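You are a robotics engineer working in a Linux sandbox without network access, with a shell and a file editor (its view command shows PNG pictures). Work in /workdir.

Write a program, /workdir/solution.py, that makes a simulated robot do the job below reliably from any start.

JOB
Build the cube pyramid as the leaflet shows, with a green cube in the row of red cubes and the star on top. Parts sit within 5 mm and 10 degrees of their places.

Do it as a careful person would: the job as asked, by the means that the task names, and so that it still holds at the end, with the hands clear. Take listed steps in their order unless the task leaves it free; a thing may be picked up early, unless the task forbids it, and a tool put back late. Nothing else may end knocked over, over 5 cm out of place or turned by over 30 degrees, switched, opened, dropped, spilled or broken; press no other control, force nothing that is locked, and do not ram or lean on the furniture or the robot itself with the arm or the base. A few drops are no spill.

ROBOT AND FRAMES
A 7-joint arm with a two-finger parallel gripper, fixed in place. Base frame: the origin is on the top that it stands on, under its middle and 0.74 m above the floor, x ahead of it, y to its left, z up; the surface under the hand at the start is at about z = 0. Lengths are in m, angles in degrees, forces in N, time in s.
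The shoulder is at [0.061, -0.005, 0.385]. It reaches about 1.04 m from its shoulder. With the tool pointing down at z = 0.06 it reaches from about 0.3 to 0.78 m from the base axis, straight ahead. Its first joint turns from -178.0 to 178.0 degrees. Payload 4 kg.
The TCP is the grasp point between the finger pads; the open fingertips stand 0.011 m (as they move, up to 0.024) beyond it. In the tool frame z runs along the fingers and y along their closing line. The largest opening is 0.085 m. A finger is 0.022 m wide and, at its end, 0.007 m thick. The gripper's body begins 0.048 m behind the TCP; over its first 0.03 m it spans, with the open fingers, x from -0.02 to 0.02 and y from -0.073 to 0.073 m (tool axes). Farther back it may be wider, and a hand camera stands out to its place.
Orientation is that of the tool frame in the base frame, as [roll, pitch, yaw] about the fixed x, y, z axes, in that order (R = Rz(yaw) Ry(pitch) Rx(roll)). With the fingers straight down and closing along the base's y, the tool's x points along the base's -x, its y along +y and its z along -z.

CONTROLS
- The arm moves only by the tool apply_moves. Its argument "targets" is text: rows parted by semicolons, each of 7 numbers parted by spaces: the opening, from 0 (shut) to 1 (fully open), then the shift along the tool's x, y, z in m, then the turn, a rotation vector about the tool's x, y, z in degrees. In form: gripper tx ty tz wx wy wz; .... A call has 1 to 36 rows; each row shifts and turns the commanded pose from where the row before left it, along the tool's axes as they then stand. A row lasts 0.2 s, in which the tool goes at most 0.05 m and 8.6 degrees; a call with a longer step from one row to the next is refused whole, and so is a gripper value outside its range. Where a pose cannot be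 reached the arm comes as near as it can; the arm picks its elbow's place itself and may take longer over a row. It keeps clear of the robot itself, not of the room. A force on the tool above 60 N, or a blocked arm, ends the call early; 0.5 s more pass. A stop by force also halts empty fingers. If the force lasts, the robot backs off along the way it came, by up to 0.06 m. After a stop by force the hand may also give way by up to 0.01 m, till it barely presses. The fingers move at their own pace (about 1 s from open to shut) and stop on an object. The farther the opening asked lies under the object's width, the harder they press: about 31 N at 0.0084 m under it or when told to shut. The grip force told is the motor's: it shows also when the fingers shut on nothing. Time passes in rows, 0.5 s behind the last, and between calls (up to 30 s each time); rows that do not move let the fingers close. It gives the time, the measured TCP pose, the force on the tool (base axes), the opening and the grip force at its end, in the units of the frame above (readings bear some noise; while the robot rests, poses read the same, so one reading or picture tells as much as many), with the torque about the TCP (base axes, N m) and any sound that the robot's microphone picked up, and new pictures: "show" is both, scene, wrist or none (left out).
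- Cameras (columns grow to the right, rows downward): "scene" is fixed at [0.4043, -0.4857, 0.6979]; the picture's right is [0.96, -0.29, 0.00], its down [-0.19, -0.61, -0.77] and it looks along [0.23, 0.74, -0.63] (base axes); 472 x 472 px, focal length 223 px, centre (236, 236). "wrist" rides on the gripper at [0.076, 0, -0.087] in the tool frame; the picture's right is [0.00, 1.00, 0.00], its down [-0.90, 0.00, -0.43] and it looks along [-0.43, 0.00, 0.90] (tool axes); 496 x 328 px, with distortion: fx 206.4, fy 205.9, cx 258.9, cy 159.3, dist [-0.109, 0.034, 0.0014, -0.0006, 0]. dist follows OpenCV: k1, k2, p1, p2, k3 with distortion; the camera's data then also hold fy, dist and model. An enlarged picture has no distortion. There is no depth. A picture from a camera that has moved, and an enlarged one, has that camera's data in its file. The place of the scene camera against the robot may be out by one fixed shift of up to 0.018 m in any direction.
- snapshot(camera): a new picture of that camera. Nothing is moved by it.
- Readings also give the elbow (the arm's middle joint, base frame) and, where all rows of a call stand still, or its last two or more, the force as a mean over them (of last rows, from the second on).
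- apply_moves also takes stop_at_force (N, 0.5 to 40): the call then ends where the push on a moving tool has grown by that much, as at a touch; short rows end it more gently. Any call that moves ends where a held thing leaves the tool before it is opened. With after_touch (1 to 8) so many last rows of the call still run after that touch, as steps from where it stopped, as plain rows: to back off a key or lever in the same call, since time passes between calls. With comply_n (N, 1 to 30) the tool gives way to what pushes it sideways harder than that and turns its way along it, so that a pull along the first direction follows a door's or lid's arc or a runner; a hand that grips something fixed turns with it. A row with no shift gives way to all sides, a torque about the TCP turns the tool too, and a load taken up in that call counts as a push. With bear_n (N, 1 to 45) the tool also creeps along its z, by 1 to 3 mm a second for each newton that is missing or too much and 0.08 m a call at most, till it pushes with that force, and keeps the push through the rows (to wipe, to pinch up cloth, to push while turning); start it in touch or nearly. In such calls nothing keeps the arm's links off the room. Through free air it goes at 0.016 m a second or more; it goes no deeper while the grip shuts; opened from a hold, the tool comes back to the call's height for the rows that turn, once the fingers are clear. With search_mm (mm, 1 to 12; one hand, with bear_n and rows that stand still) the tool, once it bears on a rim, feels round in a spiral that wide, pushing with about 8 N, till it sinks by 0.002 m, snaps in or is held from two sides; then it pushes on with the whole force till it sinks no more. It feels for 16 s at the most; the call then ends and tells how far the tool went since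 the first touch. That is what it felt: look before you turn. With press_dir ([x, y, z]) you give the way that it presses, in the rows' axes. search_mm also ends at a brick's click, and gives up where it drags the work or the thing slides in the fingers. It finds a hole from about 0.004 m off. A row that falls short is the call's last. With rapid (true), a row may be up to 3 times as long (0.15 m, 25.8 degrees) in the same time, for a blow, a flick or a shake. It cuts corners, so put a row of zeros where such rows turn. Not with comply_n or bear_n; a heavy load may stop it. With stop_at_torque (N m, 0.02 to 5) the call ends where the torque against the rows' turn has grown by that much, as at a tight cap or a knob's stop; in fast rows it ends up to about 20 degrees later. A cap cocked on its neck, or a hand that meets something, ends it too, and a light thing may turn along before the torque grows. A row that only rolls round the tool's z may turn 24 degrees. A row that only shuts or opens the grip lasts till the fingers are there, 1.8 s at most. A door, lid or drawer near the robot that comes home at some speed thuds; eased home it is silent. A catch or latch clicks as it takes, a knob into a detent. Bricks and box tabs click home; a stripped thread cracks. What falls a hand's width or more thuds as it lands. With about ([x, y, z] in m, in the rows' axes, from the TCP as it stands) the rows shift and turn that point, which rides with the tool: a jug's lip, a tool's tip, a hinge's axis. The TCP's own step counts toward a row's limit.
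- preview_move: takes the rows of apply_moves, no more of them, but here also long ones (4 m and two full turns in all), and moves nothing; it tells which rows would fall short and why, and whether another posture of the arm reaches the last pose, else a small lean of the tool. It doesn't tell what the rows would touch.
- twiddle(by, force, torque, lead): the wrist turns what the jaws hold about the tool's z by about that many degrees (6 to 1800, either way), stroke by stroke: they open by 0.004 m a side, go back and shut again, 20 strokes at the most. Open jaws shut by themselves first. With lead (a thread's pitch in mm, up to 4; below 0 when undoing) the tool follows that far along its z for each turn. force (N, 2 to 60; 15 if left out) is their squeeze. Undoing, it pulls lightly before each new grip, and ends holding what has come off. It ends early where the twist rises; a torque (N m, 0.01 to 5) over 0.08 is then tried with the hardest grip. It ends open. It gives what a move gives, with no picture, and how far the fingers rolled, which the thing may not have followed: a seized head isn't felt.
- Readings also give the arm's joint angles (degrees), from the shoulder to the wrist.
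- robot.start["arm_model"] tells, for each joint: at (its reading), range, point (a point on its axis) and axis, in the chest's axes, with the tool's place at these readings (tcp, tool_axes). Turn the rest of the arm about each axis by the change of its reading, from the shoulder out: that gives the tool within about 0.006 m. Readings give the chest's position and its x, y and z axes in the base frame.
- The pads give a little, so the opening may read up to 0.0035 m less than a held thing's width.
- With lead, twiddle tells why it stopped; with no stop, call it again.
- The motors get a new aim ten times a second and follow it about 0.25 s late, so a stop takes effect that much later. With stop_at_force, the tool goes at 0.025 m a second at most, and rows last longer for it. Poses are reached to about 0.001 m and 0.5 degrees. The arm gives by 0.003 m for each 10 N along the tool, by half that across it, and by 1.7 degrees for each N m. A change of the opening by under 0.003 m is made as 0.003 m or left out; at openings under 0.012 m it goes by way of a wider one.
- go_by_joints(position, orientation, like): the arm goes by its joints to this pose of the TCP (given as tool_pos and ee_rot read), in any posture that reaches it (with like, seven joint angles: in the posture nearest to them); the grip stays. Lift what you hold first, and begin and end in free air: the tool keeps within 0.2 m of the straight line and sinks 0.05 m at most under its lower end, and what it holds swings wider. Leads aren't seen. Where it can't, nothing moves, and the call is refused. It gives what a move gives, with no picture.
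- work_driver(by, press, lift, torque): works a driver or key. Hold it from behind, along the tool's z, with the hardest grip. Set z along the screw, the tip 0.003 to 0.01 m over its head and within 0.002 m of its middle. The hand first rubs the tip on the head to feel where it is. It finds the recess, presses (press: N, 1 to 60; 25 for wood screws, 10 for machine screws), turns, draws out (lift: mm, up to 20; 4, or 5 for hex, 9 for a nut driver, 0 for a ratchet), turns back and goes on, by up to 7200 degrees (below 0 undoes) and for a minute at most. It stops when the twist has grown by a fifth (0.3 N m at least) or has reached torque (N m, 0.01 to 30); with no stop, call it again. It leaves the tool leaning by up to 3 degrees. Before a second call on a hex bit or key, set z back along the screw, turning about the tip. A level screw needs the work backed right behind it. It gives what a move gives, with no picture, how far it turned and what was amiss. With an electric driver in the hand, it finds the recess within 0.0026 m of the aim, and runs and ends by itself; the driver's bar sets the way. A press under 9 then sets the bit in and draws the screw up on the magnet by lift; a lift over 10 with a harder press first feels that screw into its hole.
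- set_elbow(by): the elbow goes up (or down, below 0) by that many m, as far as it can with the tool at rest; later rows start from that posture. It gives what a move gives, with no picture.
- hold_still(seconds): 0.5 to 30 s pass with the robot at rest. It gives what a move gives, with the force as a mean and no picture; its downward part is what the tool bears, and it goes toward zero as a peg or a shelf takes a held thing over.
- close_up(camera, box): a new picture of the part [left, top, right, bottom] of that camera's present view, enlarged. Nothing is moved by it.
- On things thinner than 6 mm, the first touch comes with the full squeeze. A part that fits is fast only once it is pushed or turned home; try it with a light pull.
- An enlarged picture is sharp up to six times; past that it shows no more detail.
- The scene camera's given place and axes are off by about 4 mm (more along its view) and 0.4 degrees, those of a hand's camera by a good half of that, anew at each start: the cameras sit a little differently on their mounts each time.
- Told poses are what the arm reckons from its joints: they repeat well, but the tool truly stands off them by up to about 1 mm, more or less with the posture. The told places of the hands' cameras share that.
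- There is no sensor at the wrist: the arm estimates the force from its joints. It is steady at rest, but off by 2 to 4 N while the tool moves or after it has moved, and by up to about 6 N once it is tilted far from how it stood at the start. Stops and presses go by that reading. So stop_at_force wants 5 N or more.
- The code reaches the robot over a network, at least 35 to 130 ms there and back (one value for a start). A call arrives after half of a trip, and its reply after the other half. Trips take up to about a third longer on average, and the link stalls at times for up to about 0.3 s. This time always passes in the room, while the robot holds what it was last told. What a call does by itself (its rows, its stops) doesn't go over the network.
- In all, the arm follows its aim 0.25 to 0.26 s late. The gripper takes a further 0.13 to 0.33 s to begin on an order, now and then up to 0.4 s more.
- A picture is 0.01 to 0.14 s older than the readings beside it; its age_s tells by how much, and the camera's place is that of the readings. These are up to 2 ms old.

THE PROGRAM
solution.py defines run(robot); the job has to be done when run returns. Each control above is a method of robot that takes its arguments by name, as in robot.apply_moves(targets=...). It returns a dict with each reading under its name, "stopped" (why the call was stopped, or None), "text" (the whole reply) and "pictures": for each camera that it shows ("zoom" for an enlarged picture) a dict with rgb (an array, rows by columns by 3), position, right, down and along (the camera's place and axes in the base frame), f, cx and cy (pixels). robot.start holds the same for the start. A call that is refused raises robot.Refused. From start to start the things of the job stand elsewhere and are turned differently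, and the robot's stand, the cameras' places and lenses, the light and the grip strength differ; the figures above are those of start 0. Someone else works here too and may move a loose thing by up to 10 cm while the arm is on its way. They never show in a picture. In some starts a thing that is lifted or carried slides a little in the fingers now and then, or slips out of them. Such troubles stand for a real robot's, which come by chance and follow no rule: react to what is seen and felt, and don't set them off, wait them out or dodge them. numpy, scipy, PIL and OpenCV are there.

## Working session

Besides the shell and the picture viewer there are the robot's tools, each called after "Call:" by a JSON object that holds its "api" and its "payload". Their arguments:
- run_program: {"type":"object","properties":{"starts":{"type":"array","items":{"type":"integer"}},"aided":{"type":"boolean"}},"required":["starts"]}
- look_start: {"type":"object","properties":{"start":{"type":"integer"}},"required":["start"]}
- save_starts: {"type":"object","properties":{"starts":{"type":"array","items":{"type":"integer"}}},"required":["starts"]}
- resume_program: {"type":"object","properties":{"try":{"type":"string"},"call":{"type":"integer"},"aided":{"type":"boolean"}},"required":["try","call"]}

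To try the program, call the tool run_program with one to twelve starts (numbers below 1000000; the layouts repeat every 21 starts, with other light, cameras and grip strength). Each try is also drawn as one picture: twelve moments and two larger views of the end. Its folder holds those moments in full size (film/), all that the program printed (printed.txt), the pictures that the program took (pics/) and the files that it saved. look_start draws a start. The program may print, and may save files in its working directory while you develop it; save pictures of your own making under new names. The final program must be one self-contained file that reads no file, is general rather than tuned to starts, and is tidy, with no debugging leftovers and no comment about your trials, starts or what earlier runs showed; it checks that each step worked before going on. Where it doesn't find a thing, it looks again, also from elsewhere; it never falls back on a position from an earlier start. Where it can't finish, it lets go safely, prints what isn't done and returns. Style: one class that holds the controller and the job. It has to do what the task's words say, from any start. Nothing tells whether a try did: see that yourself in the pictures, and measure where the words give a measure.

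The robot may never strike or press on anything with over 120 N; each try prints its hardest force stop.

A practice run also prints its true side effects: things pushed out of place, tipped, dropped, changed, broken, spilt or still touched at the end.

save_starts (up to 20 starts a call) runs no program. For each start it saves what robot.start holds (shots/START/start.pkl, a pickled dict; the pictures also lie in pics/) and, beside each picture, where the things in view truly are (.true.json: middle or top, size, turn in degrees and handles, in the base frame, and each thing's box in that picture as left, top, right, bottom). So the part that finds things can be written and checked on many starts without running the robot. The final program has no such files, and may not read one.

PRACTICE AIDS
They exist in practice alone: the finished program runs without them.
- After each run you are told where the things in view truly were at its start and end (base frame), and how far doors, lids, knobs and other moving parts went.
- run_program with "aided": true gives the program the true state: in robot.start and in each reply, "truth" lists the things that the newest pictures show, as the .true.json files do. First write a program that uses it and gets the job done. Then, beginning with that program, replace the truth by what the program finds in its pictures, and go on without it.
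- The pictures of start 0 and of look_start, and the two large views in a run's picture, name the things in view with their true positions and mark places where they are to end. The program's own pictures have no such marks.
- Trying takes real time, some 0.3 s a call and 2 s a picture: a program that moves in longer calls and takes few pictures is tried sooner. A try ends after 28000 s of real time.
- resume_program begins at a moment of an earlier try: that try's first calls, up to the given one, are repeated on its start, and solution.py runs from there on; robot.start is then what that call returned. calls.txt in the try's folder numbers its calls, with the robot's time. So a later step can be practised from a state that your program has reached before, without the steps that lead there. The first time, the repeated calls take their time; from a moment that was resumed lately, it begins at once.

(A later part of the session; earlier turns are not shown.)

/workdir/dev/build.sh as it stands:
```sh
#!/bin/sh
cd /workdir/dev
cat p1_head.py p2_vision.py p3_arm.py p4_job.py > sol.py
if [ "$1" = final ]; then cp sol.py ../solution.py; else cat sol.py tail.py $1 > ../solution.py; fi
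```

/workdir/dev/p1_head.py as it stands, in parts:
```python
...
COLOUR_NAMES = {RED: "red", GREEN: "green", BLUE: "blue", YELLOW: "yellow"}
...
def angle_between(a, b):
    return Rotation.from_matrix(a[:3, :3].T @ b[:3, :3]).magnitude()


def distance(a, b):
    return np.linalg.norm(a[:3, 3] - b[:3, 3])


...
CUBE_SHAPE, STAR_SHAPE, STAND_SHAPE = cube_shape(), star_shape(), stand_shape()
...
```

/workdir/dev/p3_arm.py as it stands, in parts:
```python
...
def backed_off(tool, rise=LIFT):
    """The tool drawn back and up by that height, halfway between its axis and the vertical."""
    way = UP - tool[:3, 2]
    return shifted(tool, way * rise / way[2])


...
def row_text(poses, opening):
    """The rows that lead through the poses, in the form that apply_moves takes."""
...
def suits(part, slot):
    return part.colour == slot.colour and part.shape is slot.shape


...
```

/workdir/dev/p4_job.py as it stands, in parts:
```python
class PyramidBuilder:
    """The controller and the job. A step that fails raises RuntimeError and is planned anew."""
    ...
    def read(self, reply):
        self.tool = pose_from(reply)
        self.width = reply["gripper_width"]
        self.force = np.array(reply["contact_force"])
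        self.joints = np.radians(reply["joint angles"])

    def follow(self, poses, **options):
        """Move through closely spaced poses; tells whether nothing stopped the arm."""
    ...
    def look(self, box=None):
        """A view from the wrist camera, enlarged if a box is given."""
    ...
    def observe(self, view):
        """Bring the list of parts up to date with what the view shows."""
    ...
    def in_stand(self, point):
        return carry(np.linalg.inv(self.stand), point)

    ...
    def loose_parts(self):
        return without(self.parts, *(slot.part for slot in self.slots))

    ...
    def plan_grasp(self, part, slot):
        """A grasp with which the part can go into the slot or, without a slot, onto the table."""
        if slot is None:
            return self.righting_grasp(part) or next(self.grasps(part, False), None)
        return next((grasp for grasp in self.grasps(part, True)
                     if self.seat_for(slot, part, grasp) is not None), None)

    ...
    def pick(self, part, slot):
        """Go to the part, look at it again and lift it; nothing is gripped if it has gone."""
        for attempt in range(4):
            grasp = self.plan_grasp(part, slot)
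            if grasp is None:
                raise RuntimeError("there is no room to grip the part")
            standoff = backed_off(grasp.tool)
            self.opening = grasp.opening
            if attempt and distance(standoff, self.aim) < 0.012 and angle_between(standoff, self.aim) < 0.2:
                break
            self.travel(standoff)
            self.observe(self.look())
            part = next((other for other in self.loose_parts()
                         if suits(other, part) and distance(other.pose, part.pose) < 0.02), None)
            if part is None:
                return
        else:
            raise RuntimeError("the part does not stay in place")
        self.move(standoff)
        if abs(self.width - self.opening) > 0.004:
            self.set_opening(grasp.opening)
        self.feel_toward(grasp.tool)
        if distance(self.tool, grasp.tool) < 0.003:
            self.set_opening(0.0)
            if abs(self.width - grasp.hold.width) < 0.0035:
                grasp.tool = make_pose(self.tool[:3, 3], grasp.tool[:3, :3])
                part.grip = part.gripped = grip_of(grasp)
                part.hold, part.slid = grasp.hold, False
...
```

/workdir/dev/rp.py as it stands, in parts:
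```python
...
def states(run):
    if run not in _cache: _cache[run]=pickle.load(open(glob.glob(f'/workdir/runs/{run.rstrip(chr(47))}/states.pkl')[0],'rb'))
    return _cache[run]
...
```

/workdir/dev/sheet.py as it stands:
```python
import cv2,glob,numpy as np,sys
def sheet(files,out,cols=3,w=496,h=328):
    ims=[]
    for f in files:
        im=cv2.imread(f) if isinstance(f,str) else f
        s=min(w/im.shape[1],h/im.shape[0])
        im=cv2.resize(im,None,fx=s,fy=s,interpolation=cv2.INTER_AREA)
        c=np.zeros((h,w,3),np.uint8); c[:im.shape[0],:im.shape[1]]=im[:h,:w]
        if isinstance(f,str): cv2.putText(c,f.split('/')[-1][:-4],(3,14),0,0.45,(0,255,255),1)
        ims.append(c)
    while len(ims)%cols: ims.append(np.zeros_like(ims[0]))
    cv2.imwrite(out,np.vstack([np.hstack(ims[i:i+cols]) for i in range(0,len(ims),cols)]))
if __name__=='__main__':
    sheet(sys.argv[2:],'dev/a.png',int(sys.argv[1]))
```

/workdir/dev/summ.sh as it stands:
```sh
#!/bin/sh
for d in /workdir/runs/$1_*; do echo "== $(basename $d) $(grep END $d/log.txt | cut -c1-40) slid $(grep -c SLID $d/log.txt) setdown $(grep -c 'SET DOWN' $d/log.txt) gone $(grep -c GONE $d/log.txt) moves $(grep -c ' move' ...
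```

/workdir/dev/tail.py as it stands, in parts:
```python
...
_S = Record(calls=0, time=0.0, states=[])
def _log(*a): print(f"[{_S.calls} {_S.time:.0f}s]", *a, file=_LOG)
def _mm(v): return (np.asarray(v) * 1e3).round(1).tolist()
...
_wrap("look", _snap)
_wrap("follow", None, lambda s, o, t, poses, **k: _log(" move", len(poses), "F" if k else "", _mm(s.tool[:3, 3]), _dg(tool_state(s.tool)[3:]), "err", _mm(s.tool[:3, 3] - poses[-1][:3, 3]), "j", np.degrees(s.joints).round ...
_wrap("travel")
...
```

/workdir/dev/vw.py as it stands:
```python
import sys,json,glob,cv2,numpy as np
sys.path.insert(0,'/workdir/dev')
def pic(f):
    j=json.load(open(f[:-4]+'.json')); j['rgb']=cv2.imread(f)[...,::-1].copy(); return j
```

```bash
cd /workdir/dev; python3 - <<'E'
s=open('p4_job.py').read()
old=s[s.index('        for attempt in range(4):\n            grasp = self.plan_grasp'):s.index('        if abs(self.width - self.opening) > 0.004:')]
new='''        for looks in range(3):
            grasp = self.plan_grasp(part, slot)
            if grasp is None:
                raise RuntimeError("there is no room to grip the part")
            standoff, self.opening = backed_off(grasp.tool), grasp.opening
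            near = distance(standoff, self.aim) < 0.012 and angle_between(standoff, self.aim) < 0.2
            (self.move if near else self.travel)(standoff)
            if looks == 2 or (looks and near):
                break
            self.observe(self.look())
            part = next((other for other in self.loose_parts()
                         if suits(other, part) and distance(other.pose, part.pose) < 0.02), None)
            if part is None:
                return
'''
s=s.replace(old,new)
open('p4_job.py','w').write(s)
s=open('tail.py').read()
s=s.replace('''"w", round(s.width * 1e3, 1),''','''"e", round(_S.last["elbow"][2] * 1e3), "w", round(s.width * 1e3, 1),''')
open('tail.py','w').write(s)
E
cat > chaos.py <<'E'


_C = Record(rng=None, star=0, cubes=0)
_glide = PyramidBuilder.glide
def _chaos(self, poses):
    if _C.rng is None: _C.rng = np.random.default_rng(int(self.robot.start["pictures"]["wrist"]["rgb"].sum()) + SEED)
    if self.held:
        star = self.held.shape is STAR_SHAPE
        p = (P_STAR if not _C.star else 0) if star else (P_CUBE if _C.cubes < MAX_CUBES else 0)
        if _C.rng.random() < p * min(1, len(poses) / 10):
            _C.star += star; _C.cubes += not star
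            self.follow(poses[:_C.rng.integers(len(poses)) + 1])
            _log("CHAOS drop", COLOUR_NAMES[self.held.colour], "star" if star else "", _mm(self.tool[:3, 3]), "in stand", _mm(self.in_stand(self.tool[:3, 3])), "filled", sum(bool(x.part) for x in self.slots))
            self.robot.apply_moves(targets=row_text([self.aim, self.aim], self.width + 0.006))
            self.follow([self.aim])
    _glide(self, poses)
PyramidBuilder.glide = _chaos
SEED, P_STAR, P_CUBE, MAX_CUBES = 0, 0.6, 0.05, 2
E
./build.sh chaos.py; sed -i 's/TROUBLE|JAM|PREVIEW|SOUND|NOT SEEN/TROUBLE|PREVIEW|NOT SEEN|CHAOS|UNWIND/' summ.sh
```

```text
(no output)
```

Call:
{"api": "run_program", "payload": {"starts": [0,1,3,4,5,6,7,9]}}

```text
start 0: the program ran to its end; ended at 1597 s after 957 calls; force stops 0; side effects: none; picture: runs/020_start0/film.png
truly, at the start (base frame, m): cube middle [0.431, 0.265, 0.018], turned 153.0 degrees; cube middle [0.388, 0.171, 0.018], turned -90.0 degrees; cube middle [0.767, -0.028, 0.018], turned -53.0 degrees; cube middle [0.466, 0.188, 0.018], turned 99.0 degrees; cube middle [0.593, -0.088, 0.018], turned -75.0 degrees; cube middle [0.426, -0.076, 0.018], turned -164.0 degrees; cube middle [0.56, 0.249, 0.018], turned 165.0 degrees; cube middle [0.578, 0.132, 0.018], turned -49.0 degrees; cube middle [0.8, 0.041, 0.018], turned 131.0 degrees; cube middle [0.667, 0.162, 0.018], turned -3.0 degrees; cube middle [0.282, 0.165, 0.018], turned 38.0 degrees; cube middle [0.154, 0.159, 0.018], turned 152.0 degrees; cube middle [0.577, 0.017, 0.018], turned -164.0 degrees; cube middle [0.415, 0.036, 0.018], turned 55.0 degrees; cube middle [0.243, 0.235, 0.018], turned 5.0 degrees; star topper middle [0.776, 0.138, 0.032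], turned -159.0 degrees
truly, at the end (base frame, m): cube middle [0.498, 0.1, 0.054], turned 90.0 degrees; cube middle [0.422, 0.1, 0.054], turned -180.0 degrees; cube middle [0.482, 0.102, 0.162], turned -91.0 degrees; cube middle [0.385, 0.1, 0.054], turned 90.0 degrees; cube middle [0.443, 0.101, 0.162], turned -89.0 degrees; cube middle [0.481, 0.101, 0.09], turned 180.0 degrees; cube middle [0.442, 0.101, 0.09], turned -180.0 degrees; cube middle [0.404, 0.1, 0.09], turned -89.0 degrees; cube middle [0.423, 0.101, 0.126], turned 1.0 degrees; cube middle [0.519, 0.101, 0.09], turned 0.0 degrees; cube middle [0.503, 0.101, 0.126], turned 179.0 degrees; cube middle [0.534, 0.1, 0.054], turned -180.0 degrees; cube middle [0.46, 0.101, 0.054], turned 0.0 degrees; cube middle [0.462, 0.101, 0.126], turned -90.0 degrees; star topper middle [0.459, -0.024, 0.032], turned -3.0 degrees; leaflet middle [0.469, 0.414, 0.133], turned 3.0 degrees
Setback: the part slipped out of the fingers.
Setback: the star does not go into its place.
Setback: the star does not go into its place.
Setback: the star does not go into its place.
Setback: the star does not go into its place.
Setback: the star does not go into its place.
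Setback: the star does not go into its place.
Setback: the star does not go into its place.
Setback: the star does not go into its place.
Not done: star

start 1: the program ran to its end; ended at 509 s after 369 calls; force stops 0; side effects: none; picture: runs/020_start1/film.png
truly, at the start (base frame, m): cube middle [0.149, 0.509, 0.018], turned -61.0 degrees; cube middle [0.217, 0.265, 0.018], turned -31.0 degrees; cube middle [0.762, 0.324, 0.018], turned -174.0 degrees; cube middle [0.602, 0.16, 0.018], turned 86.0 degrees; cube middle [0.504, 0.15, 0.018], turned 62.0 degrees; cube middle [0.346, 0.362, 0.018], turned -11.0 degrees; cube middle [0.81, 0.211, 0.018], turned 6.0 degrees; cube middle [0.651, 0.371, 0.018], turned 7.0 degrees; cube middle [0.392, 0.154, 0.018], turned 90.0 degrees; cube middle [0.521, 0.306, 0.018], turned -91.0 degrees; cube middle [0.411, 0.093, 0.018], turned 169.0 degrees; cube middle [0.27, 0.419, 0.018], turned -160.0 degrees; cube middle [0.685, 0.14, 0.018], turned -115.0 degrees; cube middle [0.449, 0.341, 0.018], turned 174.0 degrees; cube middle [0.151, 0.27, 0.018], turned 87.0 degrees; star topper middle [0.621, 0.242, 0.032], turned -36.0 degrees
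truly, at the end (base frame, m): cube middle [0.441, 0.25, 0.162], turned -180.0 degrees; cube middle [0.534, 0.25, 0.054], turned -90.0 degrees; cube middle [0.479, 0.25, 0.162], turned -180.0 degrees; cube middle [0.422, 0.25, 0.054], turned 90.0 degrees; cube middle [0.386, 0.25, 0.054], turned 0.0 degrees; cube middle [0.516, 0.25, 0.09], turned -90.0 degrees; cube middle [0.442, 0.25, 0.09], turned 0.0 degrees; cube middle [0.46, 0.25, 0.126], turned 0.0 degrees; cube middle [0.478, 0.25, 0.09], turned 0.0 degrees; cube middle [0.461, 0.25, 0.054], turned 180.0 degrees; cube middle [0.423, 0.25, 0.126], turned -180.0 degrees; cube middle [0.497, 0.25, 0.126], turned 90.0 degrees; cube middle [0.498, 0.25, 0.054], turned -90.0 degrees; cube middle [0.403, 0.25, 0.09], turned 89.0 degrees; cube middle [0.46, 0.25, 0.198], turned 0.0 degrees; star topper middle [0.46, 0.25, 0.239], turned 0.0 degrees
Setback: the part slipped out of the fingers.
Setback: the grip failed.
Setback: the part slipped out of the fingers.
The pyramid stands, with the star on top.

start 3: the program ran to its end; ended at 529 s after 378 calls; force stops 0; side effects: none; picture: runs/020_start3/film.png
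truly, at the start (base frame, m): cube middle [0.096, 0.281, 0.018], turned 10.0 degrees; cube middle [0.118, 0.437, 0.018], turned 2.0 degrees; cube middle [0.499, 0.173, 0.018], turned 95.0 degrees; cube middle [0.665, 0.386, 0.018], turned -79.0 degrees; cube middle [0.42, 0.167, 0.018], turned -127.0 degrees; cube middle [0.254, 0.262, 0.018], turned -20.0 degrees; cube middle [0.786, 0.277, 0.018], turned -21.0 degrees; cube middle [0.312, 0.158, 0.018], turned -142.0 degrees; cube middle [0.632, 0.267, 0.018], turned 93.0 degrees; cube middle [0.352, 0.342, 0.018], turned -11.0 degrees; cube middle [0.165, 0.244, 0.018], turned -28.0 degrees; cube middle [-0.008, 0.271, 0.018], turned -67.0 degrees; cube middle [0.479, 0.368, 0.018], turned 36.0 degrees; cube middle [0.341, 0.043, 0.018], turned 54.0 degrees; cube middle [0.235, 0.365, 0.018], turned 28.0 degrees; star topper middle [0.648, 0.137, 0.032], turned -139.0 degrees
truly, at the end (base frame, m): cube middle [0.448, 0.25, 0.054], turned -90.0 degrees; cube middle [0.392, 0.25, 0.162], turned -90.0 degrees; cube middle [0.355, 0.25, 0.09], turned 0.0 degrees; cube middle [0.484, 0.25, 0.054], turned -90.0 degrees; cube middle [0.335, 0.25, 0.054], turned 180.0 degrees; cube middle [0.466, 0.25, 0.09], turned 0.0 degrees; cube middle [0.391, 0.25, 0.09], turned 0.0 degrees; cube middle [0.429, 0.251, 0.09], turned 179.0 degrees; cube middle [0.43, 0.25, 0.162], turned 90.0 degrees; cube middle [0.409, 0.25, 0.054], turned -90.0 degrees; cube middle [0.411, 0.25, 0.198], turned -90.0 degrees; cube middle [0.448, 0.251, 0.126], turned 180.0 degrees; cube middle [0.372, 0.25, 0.054], turned 0.0 degrees; cube middle [0.412, 0.251, 0.126], turned 0.0 degrees; cube middle [0.373, 0.25, 0.126], turned 1.0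 degrees; star topper middle [0.469, 0.203, 0.018], turned 119.0 degrees
Setback: the part slipped out of the fingers.
Setback: the part slipped out of the fingers.
Setback: the part slipped out of the fingers.
Setback: there is no room to grip the part.
Setback: no part can be had for the star.
Setback: no part can be had for the star.
Setback: no part can be had for the star.
Setback: no part can be had for the star.
Setback: no part can be had for the star.
Not done: star

start 4: the program ran to its end; ended at 601 s after 408 calls; force stops 0; side effects: none; picture: runs/020_start4/film.png
truly, at the start (base frame, m): cube middle [0.324, 0.32, 0.018], turned -138.0 degrees; cube middle [0.17, 0.226, 0.018], turned -161.0 degrees; cube middle [0.492, 0.128, 0.018], turned -81.0 degrees; cube middle [0.824, 0.184, 0.018], turned -6.0 degrees; cube middle [0.706, 0.498, 0.018], turned -115.0 degrees; cube middle [0.478, 0.332, 0.018], turned 120.0 degrees; cube middle [0.755, 0.256, 0.018], turned -34.0 degrees; cube middle [0.052, 0.437, 0.018], turned -161.0 degrees; cube middle [0.414, 0.337, 0.018], turned 28.0 degrees; cube middle [0.636, 0.347, 0.018], turned -163.0 degrees; cube middle [0.059, 0.342, 0.018], turned 158.0 degrees; cube middle [0.199, 0.374, 0.018], turned 124.0 degrees; cube middle [0.607, 0.117, 0.018], turned 29.0 degrees; cube middle [0.346, 0.137, 0.018], turned 27.0 degrees; cube middle [0.551, 0.274, 0.018], turned -133.0 degrees; star topper middle [0.56, 0.204, 0.032], turned 177.0 degrees
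truly, at the end (base frame, m): cube middle [0.335, 0.25, 0.054], turned -180.0 degrees; cube middle [0.484, 0.25, 0.054], turned -180.0 degrees; cube middle [0.373, 0.25, 0.126], turned -89.0 degrees; cube middle [0.391, 0.251, 0.162], turned 0.0 degrees; cube middle [0.448, 0.25, 0.054], turned 180.0 degrees; cube middle [0.353, 0.25, 0.09], turned 0.0 degrees; cube middle [0.392, 0.25, 0.09], turned -90.0 degrees; cube middle [0.41, 0.25, 0.198], turned 91.0 degrees; cube middle [0.411, 0.25, 0.054], turned 0.0 degrees; cube middle [0.41, 0.25, 0.126], turned 180.0 degrees; cube middle [0.428, 0.25, 0.162], turned 90.0 degrees; cube middle [0.448, 0.25, 0.126], turned 90.0 degrees; cube middle [0.372, 0.25, 0.054], turned 0.0 degrees; cube middle [0.429, 0.25, 0.09], turned 0.0 degrees; cube middle [0.466, 0.251, 0.09], turned -180.0 degrees; star topper middle [0.409, 0.25, 0.239], turned 1.0 degrees
Setback: the part slipped out of the fingers.
Setback: the part slipped out of the fingers.
Setback: the part slipped out of the fingers.
The pyramid stands, with the star on top.

start 5: the program ran to its end; ended at 628 s after 438 calls; force stops 0; side effects: none; picture: runs/020_start5/film.png
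truly, at the start (base frame, m): cube middle [0.04, 0.47, 0.018], turned 112.0 degrees; cube middle [0.198, 0.313, 0.018], turned 75.0 degrees; cube middle [0.659, 0.444, 0.018], turned -168.0 degrees; cube middle [0.591, 0.263, 0.018], turned 78.0 degrees; cube middle [0.788, 0.137, 0.018], turned -58.0 degrees; cube middle [-0.041, 0.418, 0.018], turned -148.0 degrees; cube middle [0.79, 0.384, 0.018], turned -119.0 degrees; cube middle [0.501, 0.269, 0.018], turned -146.0 degrees; cube middle [0.555, 0.055, 0.018], turned -114.0 degrees; cube middle [0.423, 0.381, 0.018], turned 114.0 degrees; cube middle [0.329, 0.364, 0.018], turned 3.0 degrees; cube middle [0.013, 0.241, 0.018], turned -97.0 degrees; cube middle [0.615, 0.125, 0.018], turned -144.0 degrees; cube middle [0.107, 0.362, 0.018], turned -68.0 degrees; cube middle [0.299, 0.18, 0.018], turned -13.0 degrees; star topper middle [0.412, 0.155, 0.032], turned -103.0 degrees
truly, at the end (base frame, m): cube middle [0.398, 0.25, 0.054], turned 0.0 degrees; cube middle [0.286, 0.25, 0.054], turned 0.0 degrees; cube middle [0.379, 0.25, 0.162], turned 180.0 degrees; cube middle [0.322, 0.25, 0.054], turned 90.0 degrees; cube middle [0.341, 0.25, 0.162], turned 0.0 degrees; cube middle [0.36, 0.25, 0.198], turned 90.0 degrees; cube middle [0.342, 0.25, 0.09], turned -179.0 degrees; cube middle [0.304, 0.25, 0.09], turned 180.0 degrees; cube middle [0.36, 0.25, 0.126], turned -90.0 degrees; cube middle [0.378, 0.251, 0.09], turned 90.0 degrees; cube middle [0.36, 0.25, 0.054], turned -90.0 degrees; cube middle [0.398, 0.25, 0.126], turned -180.0 degrees; cube middle [0.434, 0.25, 0.054], turned 180.0 degrees; cube middle [0.323, 0.25, 0.126], turned 179.0 degrees; cube middle [0.416, 0.251, 0.09], turned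 -90.0 degrees; star topper middle [0.359, 0.251, 0.239], turned -180.0 degrees
Setback: the part slipped out of the fingers.
The pyramid stands, with the star on top.

start 6: the program ran to its end; ended at 475 s after 344 calls; force stops 0; side effects: none; picture: runs/020_start6/film.png
truly, at the start (base frame, m): cube middle [0.206, 0.19, 0.018], turned 75.0 degrees; cube middle [0.118, 0.311, 0.018], turned 116.0 degrees; cube middle [0.655, 0.053, 0.018], turned 94.0 degrees; cube middle [0.462, 0.017, 0.018], turned -102.0 degrees; cube middle [0.34, 0.098, 0.018], turned -173.0 degrees; cube middle [0.256, 0.267, 0.018], turned -94.0 degrees; cube middle [0.513, 0.252, 0.018], turned -35.0 degrees; cube middle [0.524, 0.318, 0.018], turned -97.0 degrees; cube middle [0.662, 0.269, 0.018], turned 70.0 degrees; cube middle [0.609, 0.193, 0.018], turned 109.0 degrees; cube middle [0.324, 0.265, 0.018], turned -43.0 degrees; cube middle [0.43, 0.372, 0.018], turned -67.0 degrees; cube middle [0.549, 0.109, 0.018], turned -157.0 degrees; cube middle [0.39, -0.019, 0.018], turned 119.0 degrees; cube middle [0.449, 0.105, 0.018], turned 54.0 degrees; star topper middle [0.762, 0.146, 0.032], turned -7.0 degrees
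truly, at the end (base frame, m): cube middle [0.448, 0.2, 0.054], turned 0.0 degrees; cube middle [0.392, 0.2, 0.162], turned 0.0 degrees; cube middle [0.41, 0.2, 0.198], turned 90.0 degrees; cube middle [0.484, 0.2, 0.054], turned -90.0 degrees; cube middle [0.336, 0.2, 0.054], turned -180.0 degrees; cube middle [0.467, 0.2, 0.09], turned -180.0 degrees; cube middle [0.392, 0.199, 0.09], turned -90.0 degrees; cube middle [0.429, 0.201, 0.09], turned -89.0 degrees; cube middle [0.43, 0.2, 0.162], turned 91.0 degrees; cube middle [0.374, 0.2, 0.126], turned 90.0 degrees; cube middle [0.354, 0.2, 0.09], turned 0.0 degrees; cube middle [0.448, 0.2, 0.126], turned -180.0 degrees; cube middle [0.372, 0.199, 0.054], turned 180.0 degrees; cube middle [0.411, 0.2, 0.126], turned 90.0 degrees; cube middle [0.41, 0.2, 0.054], turned 0.0 degrees; star topper middle [0.41, 0.2, 0.239], turned 0.0 degrees
The pyramid stands, with the star on top.

start 7: the program ran to its end; ended at 538 s after 390 calls; force stops 0; side effects: none; picture: runs/020_start7/film.png
truly, at the start (base frame, m): cube middle [0.266, 0.386, 0.018], turned -37.0 degrees; cube middle [0.439, 0.176, 0.018], turned 105.0 degrees; cube middle [0.792, 0.307, 0.018], turned 121.0 degrees; cube middle [0.674, 0.334, 0.018], turned -63.0 degrees; cube middle [0.564, 0.324, 0.018], turned -6.0 degrees; cube middle [0.076, 0.397, 0.018], turned 89.0 degrees; cube middle [0.721, 0.119, 0.018], turned 75.0 degrees; cube middle [0.065, 0.315, 0.018], turned -99.0 degrees; cube middle [0.335, 0.331, 0.018], turned -79.0 degrees; cube middle [0.702, 0.256, 0.018], turned -82.0 degrees; cube middle [0.188, 0.412, 0.018], turned 116.0 degrees; cube middle [0.416, 0.348, 0.018], turned -16.0 degrees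; cube middle [0.766, 0.224, 0.018], turned 145.0 degrees; cube middle [0.436, 0.063, 0.018], turned 7.0 degrees; cube middle [0.264, 0.155, 0.018], turned -119.0 degrees; star topper middle [0.501, 0.316, 0.032], turned -101.0 degrees
truly, at the end (base frame, m): cube middle [0.491, 0.25, 0.162], turned -90.0 degrees; cube middle [0.472, 0.25, 0.054], turned 0.0 degrees; cube middle [0.473, 0.25, 0.126], turned 90.0 degrees; cube middle [0.584, 0.251, 0.054], turned -90.0 degrees; cube middle [0.436, 0.25, 0.054], turned 0.0 degrees; cube middle [0.508, 0.25, 0.198], turned 0.0 degrees; cube middle [0.492, 0.25, 0.09], turned 90.0 degrees; cube middle [0.529, 0.25, 0.162], turned -180.0 degrees; cube middle [0.454, 0.25, 0.09], turned -90.0 degrees; cube middle [0.511, 0.25, 0.054], turned -90.0 degrees; cube middle [0.51, 0.25, 0.126], turned 1.0 degrees; cube middle [0.548, 0.25, 0.126], turned -90.0 degrees; cube middle [0.548, 0.25, 0.054], turned 90.0 degrees; cube middle [0.53, 0.25, 0.09], turned 0.0 degrees; cube middle [0.566, 0.251, 0.09], turned 180.0 degrees; star topper middle [0.509, 0.25, 0.239], turned -180.0 degrees
Setback: the part slipped out of the fingers.
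Setback: the part slipped out of the fingers.
The pyramid stands, with the star on top.

start 9: the program ran to its end; ended at 540 s after 379 calls; force stops 0; side effects: none; picture: runs/020_start9/film.png
truly, at the start (base frame, m): cube middle [0.196, 0.317, 0.018], turned 103.0 degrees; cube middle [0.279, 0.049, 0.018], turned -90.0 degrees; cube middle [0.581, 0.334, 0.018], turned -49.0 degrees; cube middle [0.358, 0.315, 0.018], turned -94.0 degrees; cube middle [0.626, 0.246, 0.018], turned -34.0 degrees; cube middle [0.146, 0.511, 0.018], turned -61.0 degrees; cube middle [0.489, 0.356, 0.018], turned -39.0 degrees; cube middle [0.405, 0.133, 0.018], turned -110.0 degrees; cube middle [0.668, 0.391, 0.018], turned -107.0 degrees; cube middle [0.427, 0.32, 0.018], turned 175.0 degrees; cube middle [0.263, 0.354, 0.018], turned -166.0 degrees; cube middle [0.194, 0.233, 0.018], turned -113.0 degrees; cube middle [0.647, 0.174, 0.018], turned 33.0 degrees; cube middle [0.503, 0.185, 0.018], turned 92.0 degrees; cube middle [0.068, 0.321, 0.018], turned 69.0 degrees; star topper middle [0.72, 0.245, 0.032], turned -15.0 degrees
truly, at the end (base frame, m): cube middle [0.484, 0.25, 0.054], turned 0.0 degrees; cube middle [0.448, 0.25, 0.054], turned 180.0 degrees; cube middle [0.373, 0.25, 0.126], turned -90.0 degrees; cube middle [0.336, 0.25, 0.054], turned 180.0 degrees; cube middle [0.372, 0.25, 0.054], turned -90.0 degrees; cube middle [0.41, 0.25, 0.198], turned 90.0 degrees; cube middle [0.391, 0.25, 0.09], turned -90.0 degrees; cube middle [0.429, 0.25, 0.09], turned -90.0 degrees; cube middle [0.41, 0.25, 0.126], turned -180.0 degrees; cube middle [0.409, 0.25, 0.054], turned 90.0 degrees; cube middle [0.466, 0.249, 0.09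], turned 90.0 degrees; cube middle [0.447, 0.25, 0.126], turned 180.0 degrees; cube middle [0.391, 0.25, 0.162], turned 0.0 degrees; cube middle [0.354, 0.25, 0.09], turned 0.0 degrees; cube middle [0.429, 0.25, 0.162], turned 0.0 degrees; star topper middle [0.41, 0.25, 0.239], turned 0.0 degrees
Setback: the part slipped out of the fingers.
Setback: the part slipped out of the fingers.
Setback: the part slipped out of the fingers.
The pyramid stands, with the star on top.
```

```bash
cd /workdir/dev; ./summ.sh 020 12; grep -E "CHAOS|PICK|GONE|NEW|SEARCH|RELEASED|MOVED" ../runs/020_start0/log.txt | grep -A22 CHAOS | cut -c1-150
```

```text
== 020_start0 [957 1597s] END real 1695 cpu 438 slid 0 setdown 3 gone 1 moves 687
[347 502s] CHAOS drop yellow star [493.5, 158.1, 263.1] in stand [32.8, 56.9, 263.1] filled 15
[349 505s] TROUBLE in follow the part slipped out of the fingers
[374 561s] UNWIND [28.5, 85.5, 94.4, 65.5, 92.1, -96.0, -53.0]
[453 717s] TROUBLE in place the star does not go into its place
[525 845s] TROUBLE in place the star does not go into its place
[601 975s] TROUBLE in place the star does not go into its place
[659 1081s] TROUBLE in place the star does not go into its place
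[735 1211s] TROUBLE in place the star does not go into its place
[808 1336s] TROUBLE in place the star does not go into its place
[876 1457s] TROUBLE in place the star does not go into its place
[947 1580s] TROUBLE in place the star does not go into its place
== 020_start1 [369 509s] END real 378 cpu 26 slid 0 setdown 0 gone 1 moves 235
[73 102s] CHAOS drop red  [217.5, 264.0, 91.3] in stand [-242.4, 14.6, 91.3] filled 2
[75 104s] TROUBLE in follow the part slipped out of the fingers
[331 461s] TROUBLE in pick the grip failed
[340 473s] CHAOS drop yellow star [525.1, 171.2, 190.5] in stand [64.7, -78.5, 190.5] filled 15
[342 476s] TROUBLE in follow the part slipped out of the fingers
== 020_start3 [378 529s] END real 404 cpu 38 slid 0 setdown 0 gone 3 moves 233
[179 246s] CHAOS drop green  [312.2, 157.7, 72.2] in stand [-97.8, -92.4, 72.2] filled 7
[181 248s] TROUBLE in follow the part slipped out of the fingers
[212 289s] CHAOS drop green  [254.8, 262.7, 159.7] in stand [-155.3, 12.6, 159.7] filled 8
[214 292s] TROUBLE in follow the part slipped out of the fingers
[355 498s] CHAOS drop yellow star [409.8, 189.5, 280.1] in stand [-0.3, -60.6, 280.1] filled 15
[357 500s] TROUBLE in follow the part slipped out of the fingers
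[363 508s] TROUBLE in pick there is no room to grip the part
[366 514s] TROUBLE in choose no part can be had for the star
[369 518s] TROUBLE in choose no part can be had for the star
[372 522s] TROUBLE in choose no part can be had for the star
[375 526s] TROUBLE in choose no part can be had for the star
[378 529s] TROUBLE in choose no part can be had for the star
== 020_start4 [408 600s] END real 463 cpu 36 slid 0 setdown 1 gone 2 moves 254
[238 337s] CHAOS drop green  [604.4, 341.6, 122.9] in stand [195.0, 91.6, 122.9] filled 10
[240 340s] TROUBLE in follow the part slipped out of the fingers
[270 383s] CHAOS drop blue  [234.9, 364.4, 122.8] in stand [-174.4, 114.8, 122.8] filled 11
[272 386s] TROUBLE in follow the part slipped out of the fingers
[357 513s] CHAOS drop yellow star [409.5, 209.4, 281.4] in stand [0.0, -40.4, 281.4] filled 15
[359 515s] TROUBLE in follow the part slipped out of the fingers
== 020_start5 [438 628s] END real 450 cpu 29 slid 4 setdown 3 gone 2 moves 266
[314 438s] CHAOS drop red  [412.7, 180.9, 207.9] in stand [52.8, -69.2, 207.9] filled 12
[316 441s] TROUBLE in follow the part slipped out of the fingers
[418 606s] CHAOS drop yellow star [400.6, 115.7, 69.7] in stand [40.5, -134.4, 69.7] filled 15
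== 020_start6 [344 474s] END real 378 cpu 28 slid 4 setdown 0 gone 3 moves 220
== 020_start7 [390 538s] END real 429 cpu 26 slid 5 setdown 0 gone 0 moves 252
[120 168s] CHAOS drop green  [701.3, 256.3, 90.2] in stand [191.3, 6.3, 90.2] filled 4
[122 171s] TROUBLE in follow the part slipped out of the fingers
[153 213s] CHAOS drop green  [335.1, 331.1, 91.6] in stand [-174.8, 81.2, 91.6] filled 5
[155 217s] TROUBLE in follow the part slipped out of the fingers
[353 499s] CHAOS drop yellow star [511.1, 249.1, 269.6] in stand [1.1, -1.0, 269.6] filled 15
== 020_start9 [379 540s] END real 410 cpu 26 slid 0 setdown 0 gone 0 moves 240
[93 135s] CHAOS drop red  [395.1, 143.9, 117.4] in stand [-14.0, -106.2, 117.4] filled 3
[95 138s] TROUBLE in follow the part slipped out of the fingers
[209 294s] CHAOS drop green  [262.6, 353.1, 111.9] in stand [-146.9, 103.6, 111.9] filled 8
[211 297s] TROUBLE in follow the part slipped out of the fingers
[351 502s] CHAOS drop yellow star [626.0, 223.5, 184.8] in stand [216.5, -26.4, 184.8] filled 15
[353 505s] TROUBLE in follow the part slipped out of the fingers
[347 502s] CHAOS drop yellow star [493.5, 158.1, 263.1] in stand [32.8, 56.9, 263.1] filled 15
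[349 505s] SEARCH missing 1
[352 508s]   NEW yellow*@[332.6, 248.0, 15.4] yaw -3.4 tilt 106.3
[352 508s] PICK yellow*@[332.6, 248.0, 15.4] yaw -3.4 tilt 106.3 for None
[371 556s]   RELEASED seen [223.3, -101.2, 31.5] -0.1 tilt 0.0 span 0.23 filled 15
[371 556s] PICK yellow*@[684.4, 0.3, 31.5] yaw 90.0 tilt 0.0 for star
[957 1597s]   RELEASED seen [-1.5, -125.1, 31.5] -3.3 tilt 0.0 span 0.2 filled 15
```

View /workdir/runs/020_start0/film.png

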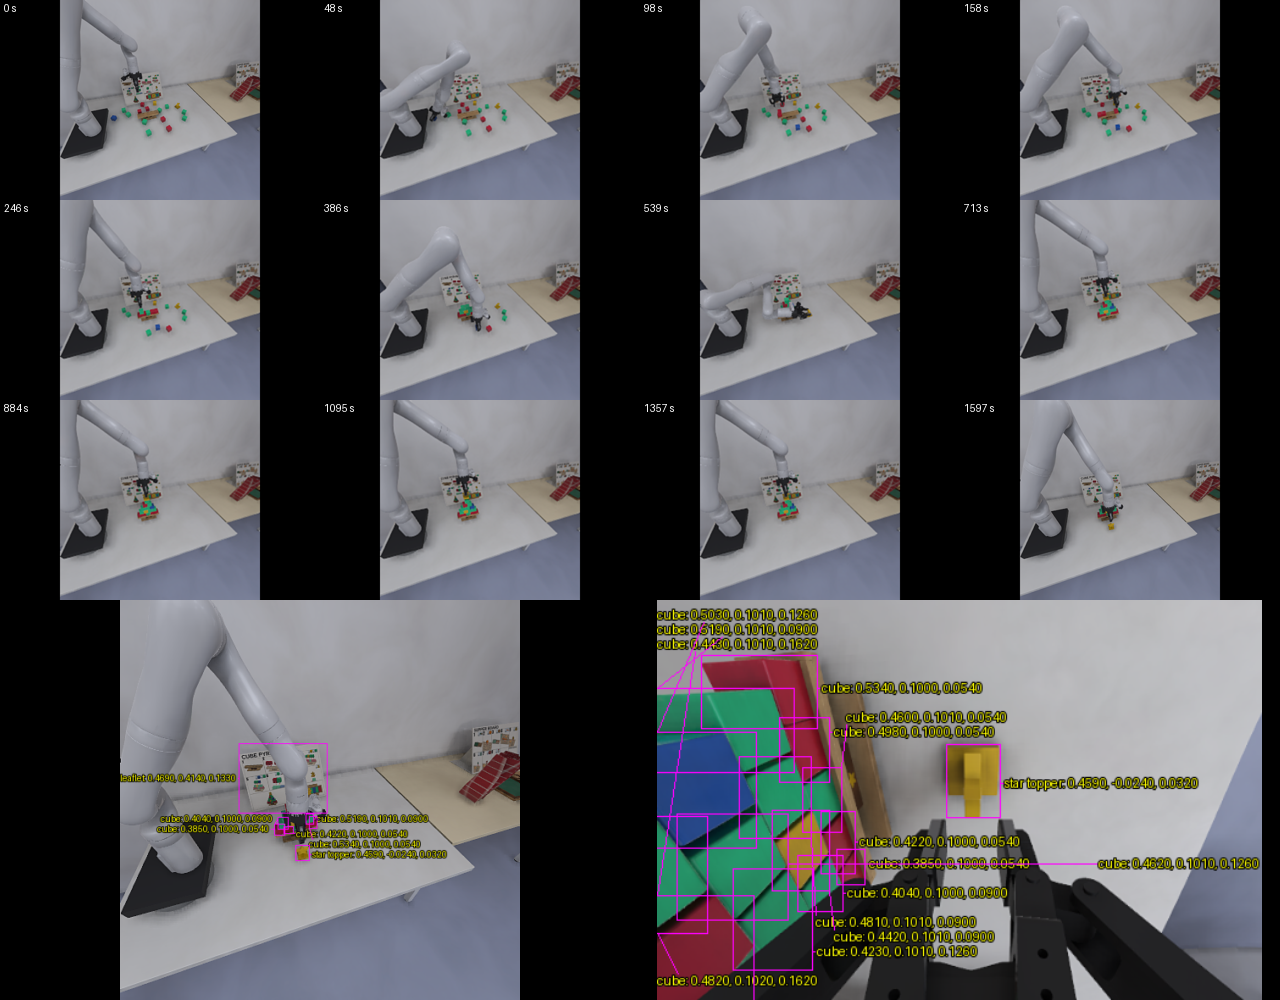

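```bash
cd /workdir/dev; awk -F'[][ ]' '$2>=352 && $2<=396' ../runs/020_start0/log.txt | cut -c1-175; python3 rp.py 020_start0 1.1 352 371 $(python3 -c "
from rp import *
print(*[s['call'] for s in states('020_start0') if 371<s['call']<400][:4])") >/dev/null
```

```text
[352 508s]   NEW yellow*@[332.6, 248.0, 15.4] yaw -3.4 tilt 106.3
[352 508s] PICK yellow*@[332.6, 248.0, 15.4] yaw -3.4 tilt 106.3 for None
[354 517s]  move 32  [330.1, 208.3, 105.5] [-93.2, -29.9] err [-0.0, 0.3, -0.4] j [-26, 63, -55, 139, -55, -22, -44] e 581 w 73.1 f [0.9, 0.3, 0.9]
[357 519s]  move 6  [326.6, 193.2, 100.7] [-95.6, -44.9] err [-0.1, -0.7, -0.4] j [-45, 80, -56, 142, -38, -20, -40] e 466 w 73.1 f [0.5, 2.2, -1.0]
[359 521s]  move 4  [327.9, 203.6, 102.6] [-94.8, -35.1] err [-0.1, -0.7, 0.3] j [-33, 70, -58, 142, -47, -25, -46] e 531 w 73.1 f [1.3, 0.2, -0.2]
[360 525s]  move 17 F [329.8, 229.8, 24.9] [-94.8, -35.3] err [-0.3, 1.0, 0.6] j [-29, 87, -54, 137, -37, -35, -46] e 410 w 73.1 f [0.9, 0.4, 0.8]
[361 527s]  move 1  [330.1, 229.3, 24.9] [-94.8, -35.2] err [0.0, 0.5, 0.6] j [-29, 87, -54, 137, -37, -35, -46] e 410 w 53.1 f [0.8, 0.4, 0.6]
[362 529s]  move 6  [328.4, 204.8, 102.4] [-94.8, -35.2] err [0.4, 0.5, 0.1] j [-33, 70, -58, 141, -47, -24, -45] e 532 w 53.1 f [-2.4, 2.7, 0.5]
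[362 529s] SET DOWN
[364 539s]  move 33  [607.3, 0.9, 123.7] [0.0, 74.7] err [-0.1, 0.9, 0.1] j [47, 100, 52, 135, -18, -92, -70] e 308 w 53.1 f [1.8, -1.3, -0.1]
[365 539s]   grip [-9.0, 0.0, 21.1] change [0.0, 0.0, 0.0] [0. 0. 0.] share 0.72 92 free [-10.0, -0.1, 19.9] 1.4 
[366 539s]   grip [-9.9, -0.1, 20.3] change [-0.9, -0.1, -0.8] [-0.   0.4  0.3] share 0.66 86 free [-9.2, -0.0, 19.1] 2.0 
[367 548s]  move 3  [609.4, 0.3, 124.6] [0.1, 74.7] err [0.4, 0.3, 0.1] j [46, 100, 52, 134, -18, -92, -70] e 310 w 53.1 f [2.1, -1.2, -1.5]
[368 553s]  move 20 F [668.8, -0.1, 46.3] [0.0, 74.8] err [0.4, -0.1, -0.2] j [44, 104, 49, 117, -22, -80, -64] e 275 w 53.1 f [0.4, 0.5, 2.7]
[369 554s]  move 1  [668.5, -0.3, 45.7] [0.0, 74.8] err [0.1, -0.3, -0.8] j [44, 105, 50, 117, -23, -80, -65] e 272 w 66.7 f [0.8, 0.9, -0.1]
[370 556s]  move 6  [609.1, 0.2, 124.2] [0.1, 74.7] err [0.1, 0.2, -0.3] j [46, 100, 52, 134, -18, -92, -70] e 309 w 66.7 f [-0.4, -0.8, -2.1]
[371 556s]   RELEASED seen [223.3, -101.2, 31.5] -0.1 tilt 0.0 span 0.23 filled 15
[371 556s] PICK yellow*@[684.4, 0.3, 31.5] yaw 90.0 tilt 0.0 for star
[373 561s]  move 19  [684.2, 0.5, 127.4] [89.7, 0.2] err [-0.2, 0.2, -0.6] j [29, 86, 94, 66, 92, -96, -53] e 411 w 32.8 f [-0.7, 1.8, 0.9]
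[374 561s] UNWIND [28.5, 85.5, 94.4, 65.5, 92.1, -96.0, -53.0]
[375 564s]  move 11  [683.7, -0.8, 380.5] [89.8, 0.2] err [-0.6, -1.2, 0.5] j [20, 60, 86, 40, 113, -110, -67] e 589 w 32.8 f [1.0, 1.1, 0.9]
[376 575s]   unwound [13.0, 13.9, -1.4, 94.4, 0.6, 71.6, -0.2] time: 574.8 tool_pos: [0.4479, 0.098, 0.3854] ee_rot: [179.8, -0.1, 14.4] contact_force: [0.0, 1.8, -0.7] ft_tor
[378 579s]  move 18  [680.7, -0.1, 126.9] [-90.1, -0.2] err [-1.5, -0.9, -1.1] j [9, 59, 20, 65, -20, 60, -78] e 599 w 32.8 f [-1.0, 3.0, 2.0]
[381 586s]  move 27  [683.8, 0.3, 126.2] [89.6, 0.0] err [-0.7, 0.1, -1.8] j [-9, 61, -21, 64, 21, 59, 77] e 593 w 32.8 f [-0.6, 1.9, 0.6]
[382 589s]  move 16 F [683.4, 0.5, 49.1] [89.6, 0.0] err [-1.1, 0.3, -0.9] j [-9, 67, -19, 64, 23, 52, 76] e 549 w 32.8 f [0.1, 2.3, 1.1]
[383 591s]  move 1  [683.6, 0.2, 50.5] [89.6, 0.0] err [-0.9, 0.0, 0.5] j [-9, 67, -19, 64, 23, 52, 76] e 550 w 11.9 f [-0.7, 2.4, 1.5]
[384 593s]  move 6  [683.8, 0.1, 127.7] [89.6, 0.0] err [-0.7, -0.1, -0.3] j [-9, 60, -21, 64, 21, 60, 77] e 595 w 11.9 f [0.6, 2.9, -0.1]
[384 593s] PLACE star
[386 597s]  move 16  [459.9, 41.2, 280.9] [0.1, 0.1] err [-1.2, 0.0, -0.6] j [4, 21, -2, 106, 1, 53, -7] e 778 w 11.9 f [-0.1, 1.8, 0.0]
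[387 597s]   grip [-0.1, 0.0, 19.4] change [-0.0, 0.0, 0.4] [-0. -0. -0.] share 0.8 57 free [-0.3, 0.1, 19.7] 0.1 
[388 602s]  move 5  [459.4, 101.5, 281.7] [-0.5, 0.1] err [-0.2, -0.3, -0.2] j [12, 22, -3, 104, 1, 54, -15] e 775 w 11.9 f [-0.3, 1.5, 0.9]
[389 602s]   grip [0.1, 0.1, 19.4] change [0.2, 0.0, -0.0] [-0.   0.1  0. ] share 0.81 61 free [-0.0, 0.1, 19.6] 0.2 
[390 608s]  move 6 F [460.0, 101.7, 270.2] [-0.5, 0.1] err [0.5, 0.1, 0.3] j [12, 23, -3, 105, 1, 52, -15] e 772 w 11.9 f [-0.4, 2.6, 1.5]
[390 608s]   lower ok to 11.0 at [0.6, -0.0, 11.3] in stand [-0.8, 0.6, 250.8] f [-0.4, 2.6, 1.5] [-0.41, -0.08, -0.03]
[391 608s]   grip [0.1, 0.1, 19.4] change [-0.0, 0.0, -0.0] [ 0. -0.  0.] share 0.8 60 free [-0.4, 0.1, 20.1] 0.5 
[392 612s]  move 3  [459.2, 101.9, 270.4] [-0.0, -0.0] err [0.4, 0.1, 0.5] j [12, 23, -3, 105, 1, 52, -16] e 772 w 11.9 f [-0.7, 1.9, 1.0]
[393 614s]  move 4 F [460.0, 102.5, 265.4] [0.0, 0.3] err [0.9, 0.6, 2.8] j [12, 23, -3, 105, 2, 51, -16] e 771 w 11.9 f [-0.3, 2.6, 6.8]
[393 614s]   lower JAM to 4.0 at [1.3, 0.6, 6.5] in stand [-0.8, 1.2, 246.0] f [-0.3, 2.6, 6.8] [-0.5, -0.1, 0.03]
[394 615s]  move 3  [459.5, 102.4, 269.3] [0.0, 0.0] err [0.4, 0.5, -0.6] j [12, 23, -3, 105, 1, 52, -16] e 772 w 11.9 f [0.4, 2.3, 0.6]
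[395 615s]   grip [0.1, 0.0, 19.3] change [0.0, -0.0, -0.1] [ 0. -0. -0.] share 0.77 58 free [-0.0, 0.1, 19.5] 0.2 
[396 620s]  move 3  [458.1, 101.6, 270.2] [-0.5, 0.0] err [0.0, -0.2, 0.4] j [12, 23, -3, 105, 1, 52, -16] e 773 w 11.9 f [0.7, 2.8, 0.4]
```

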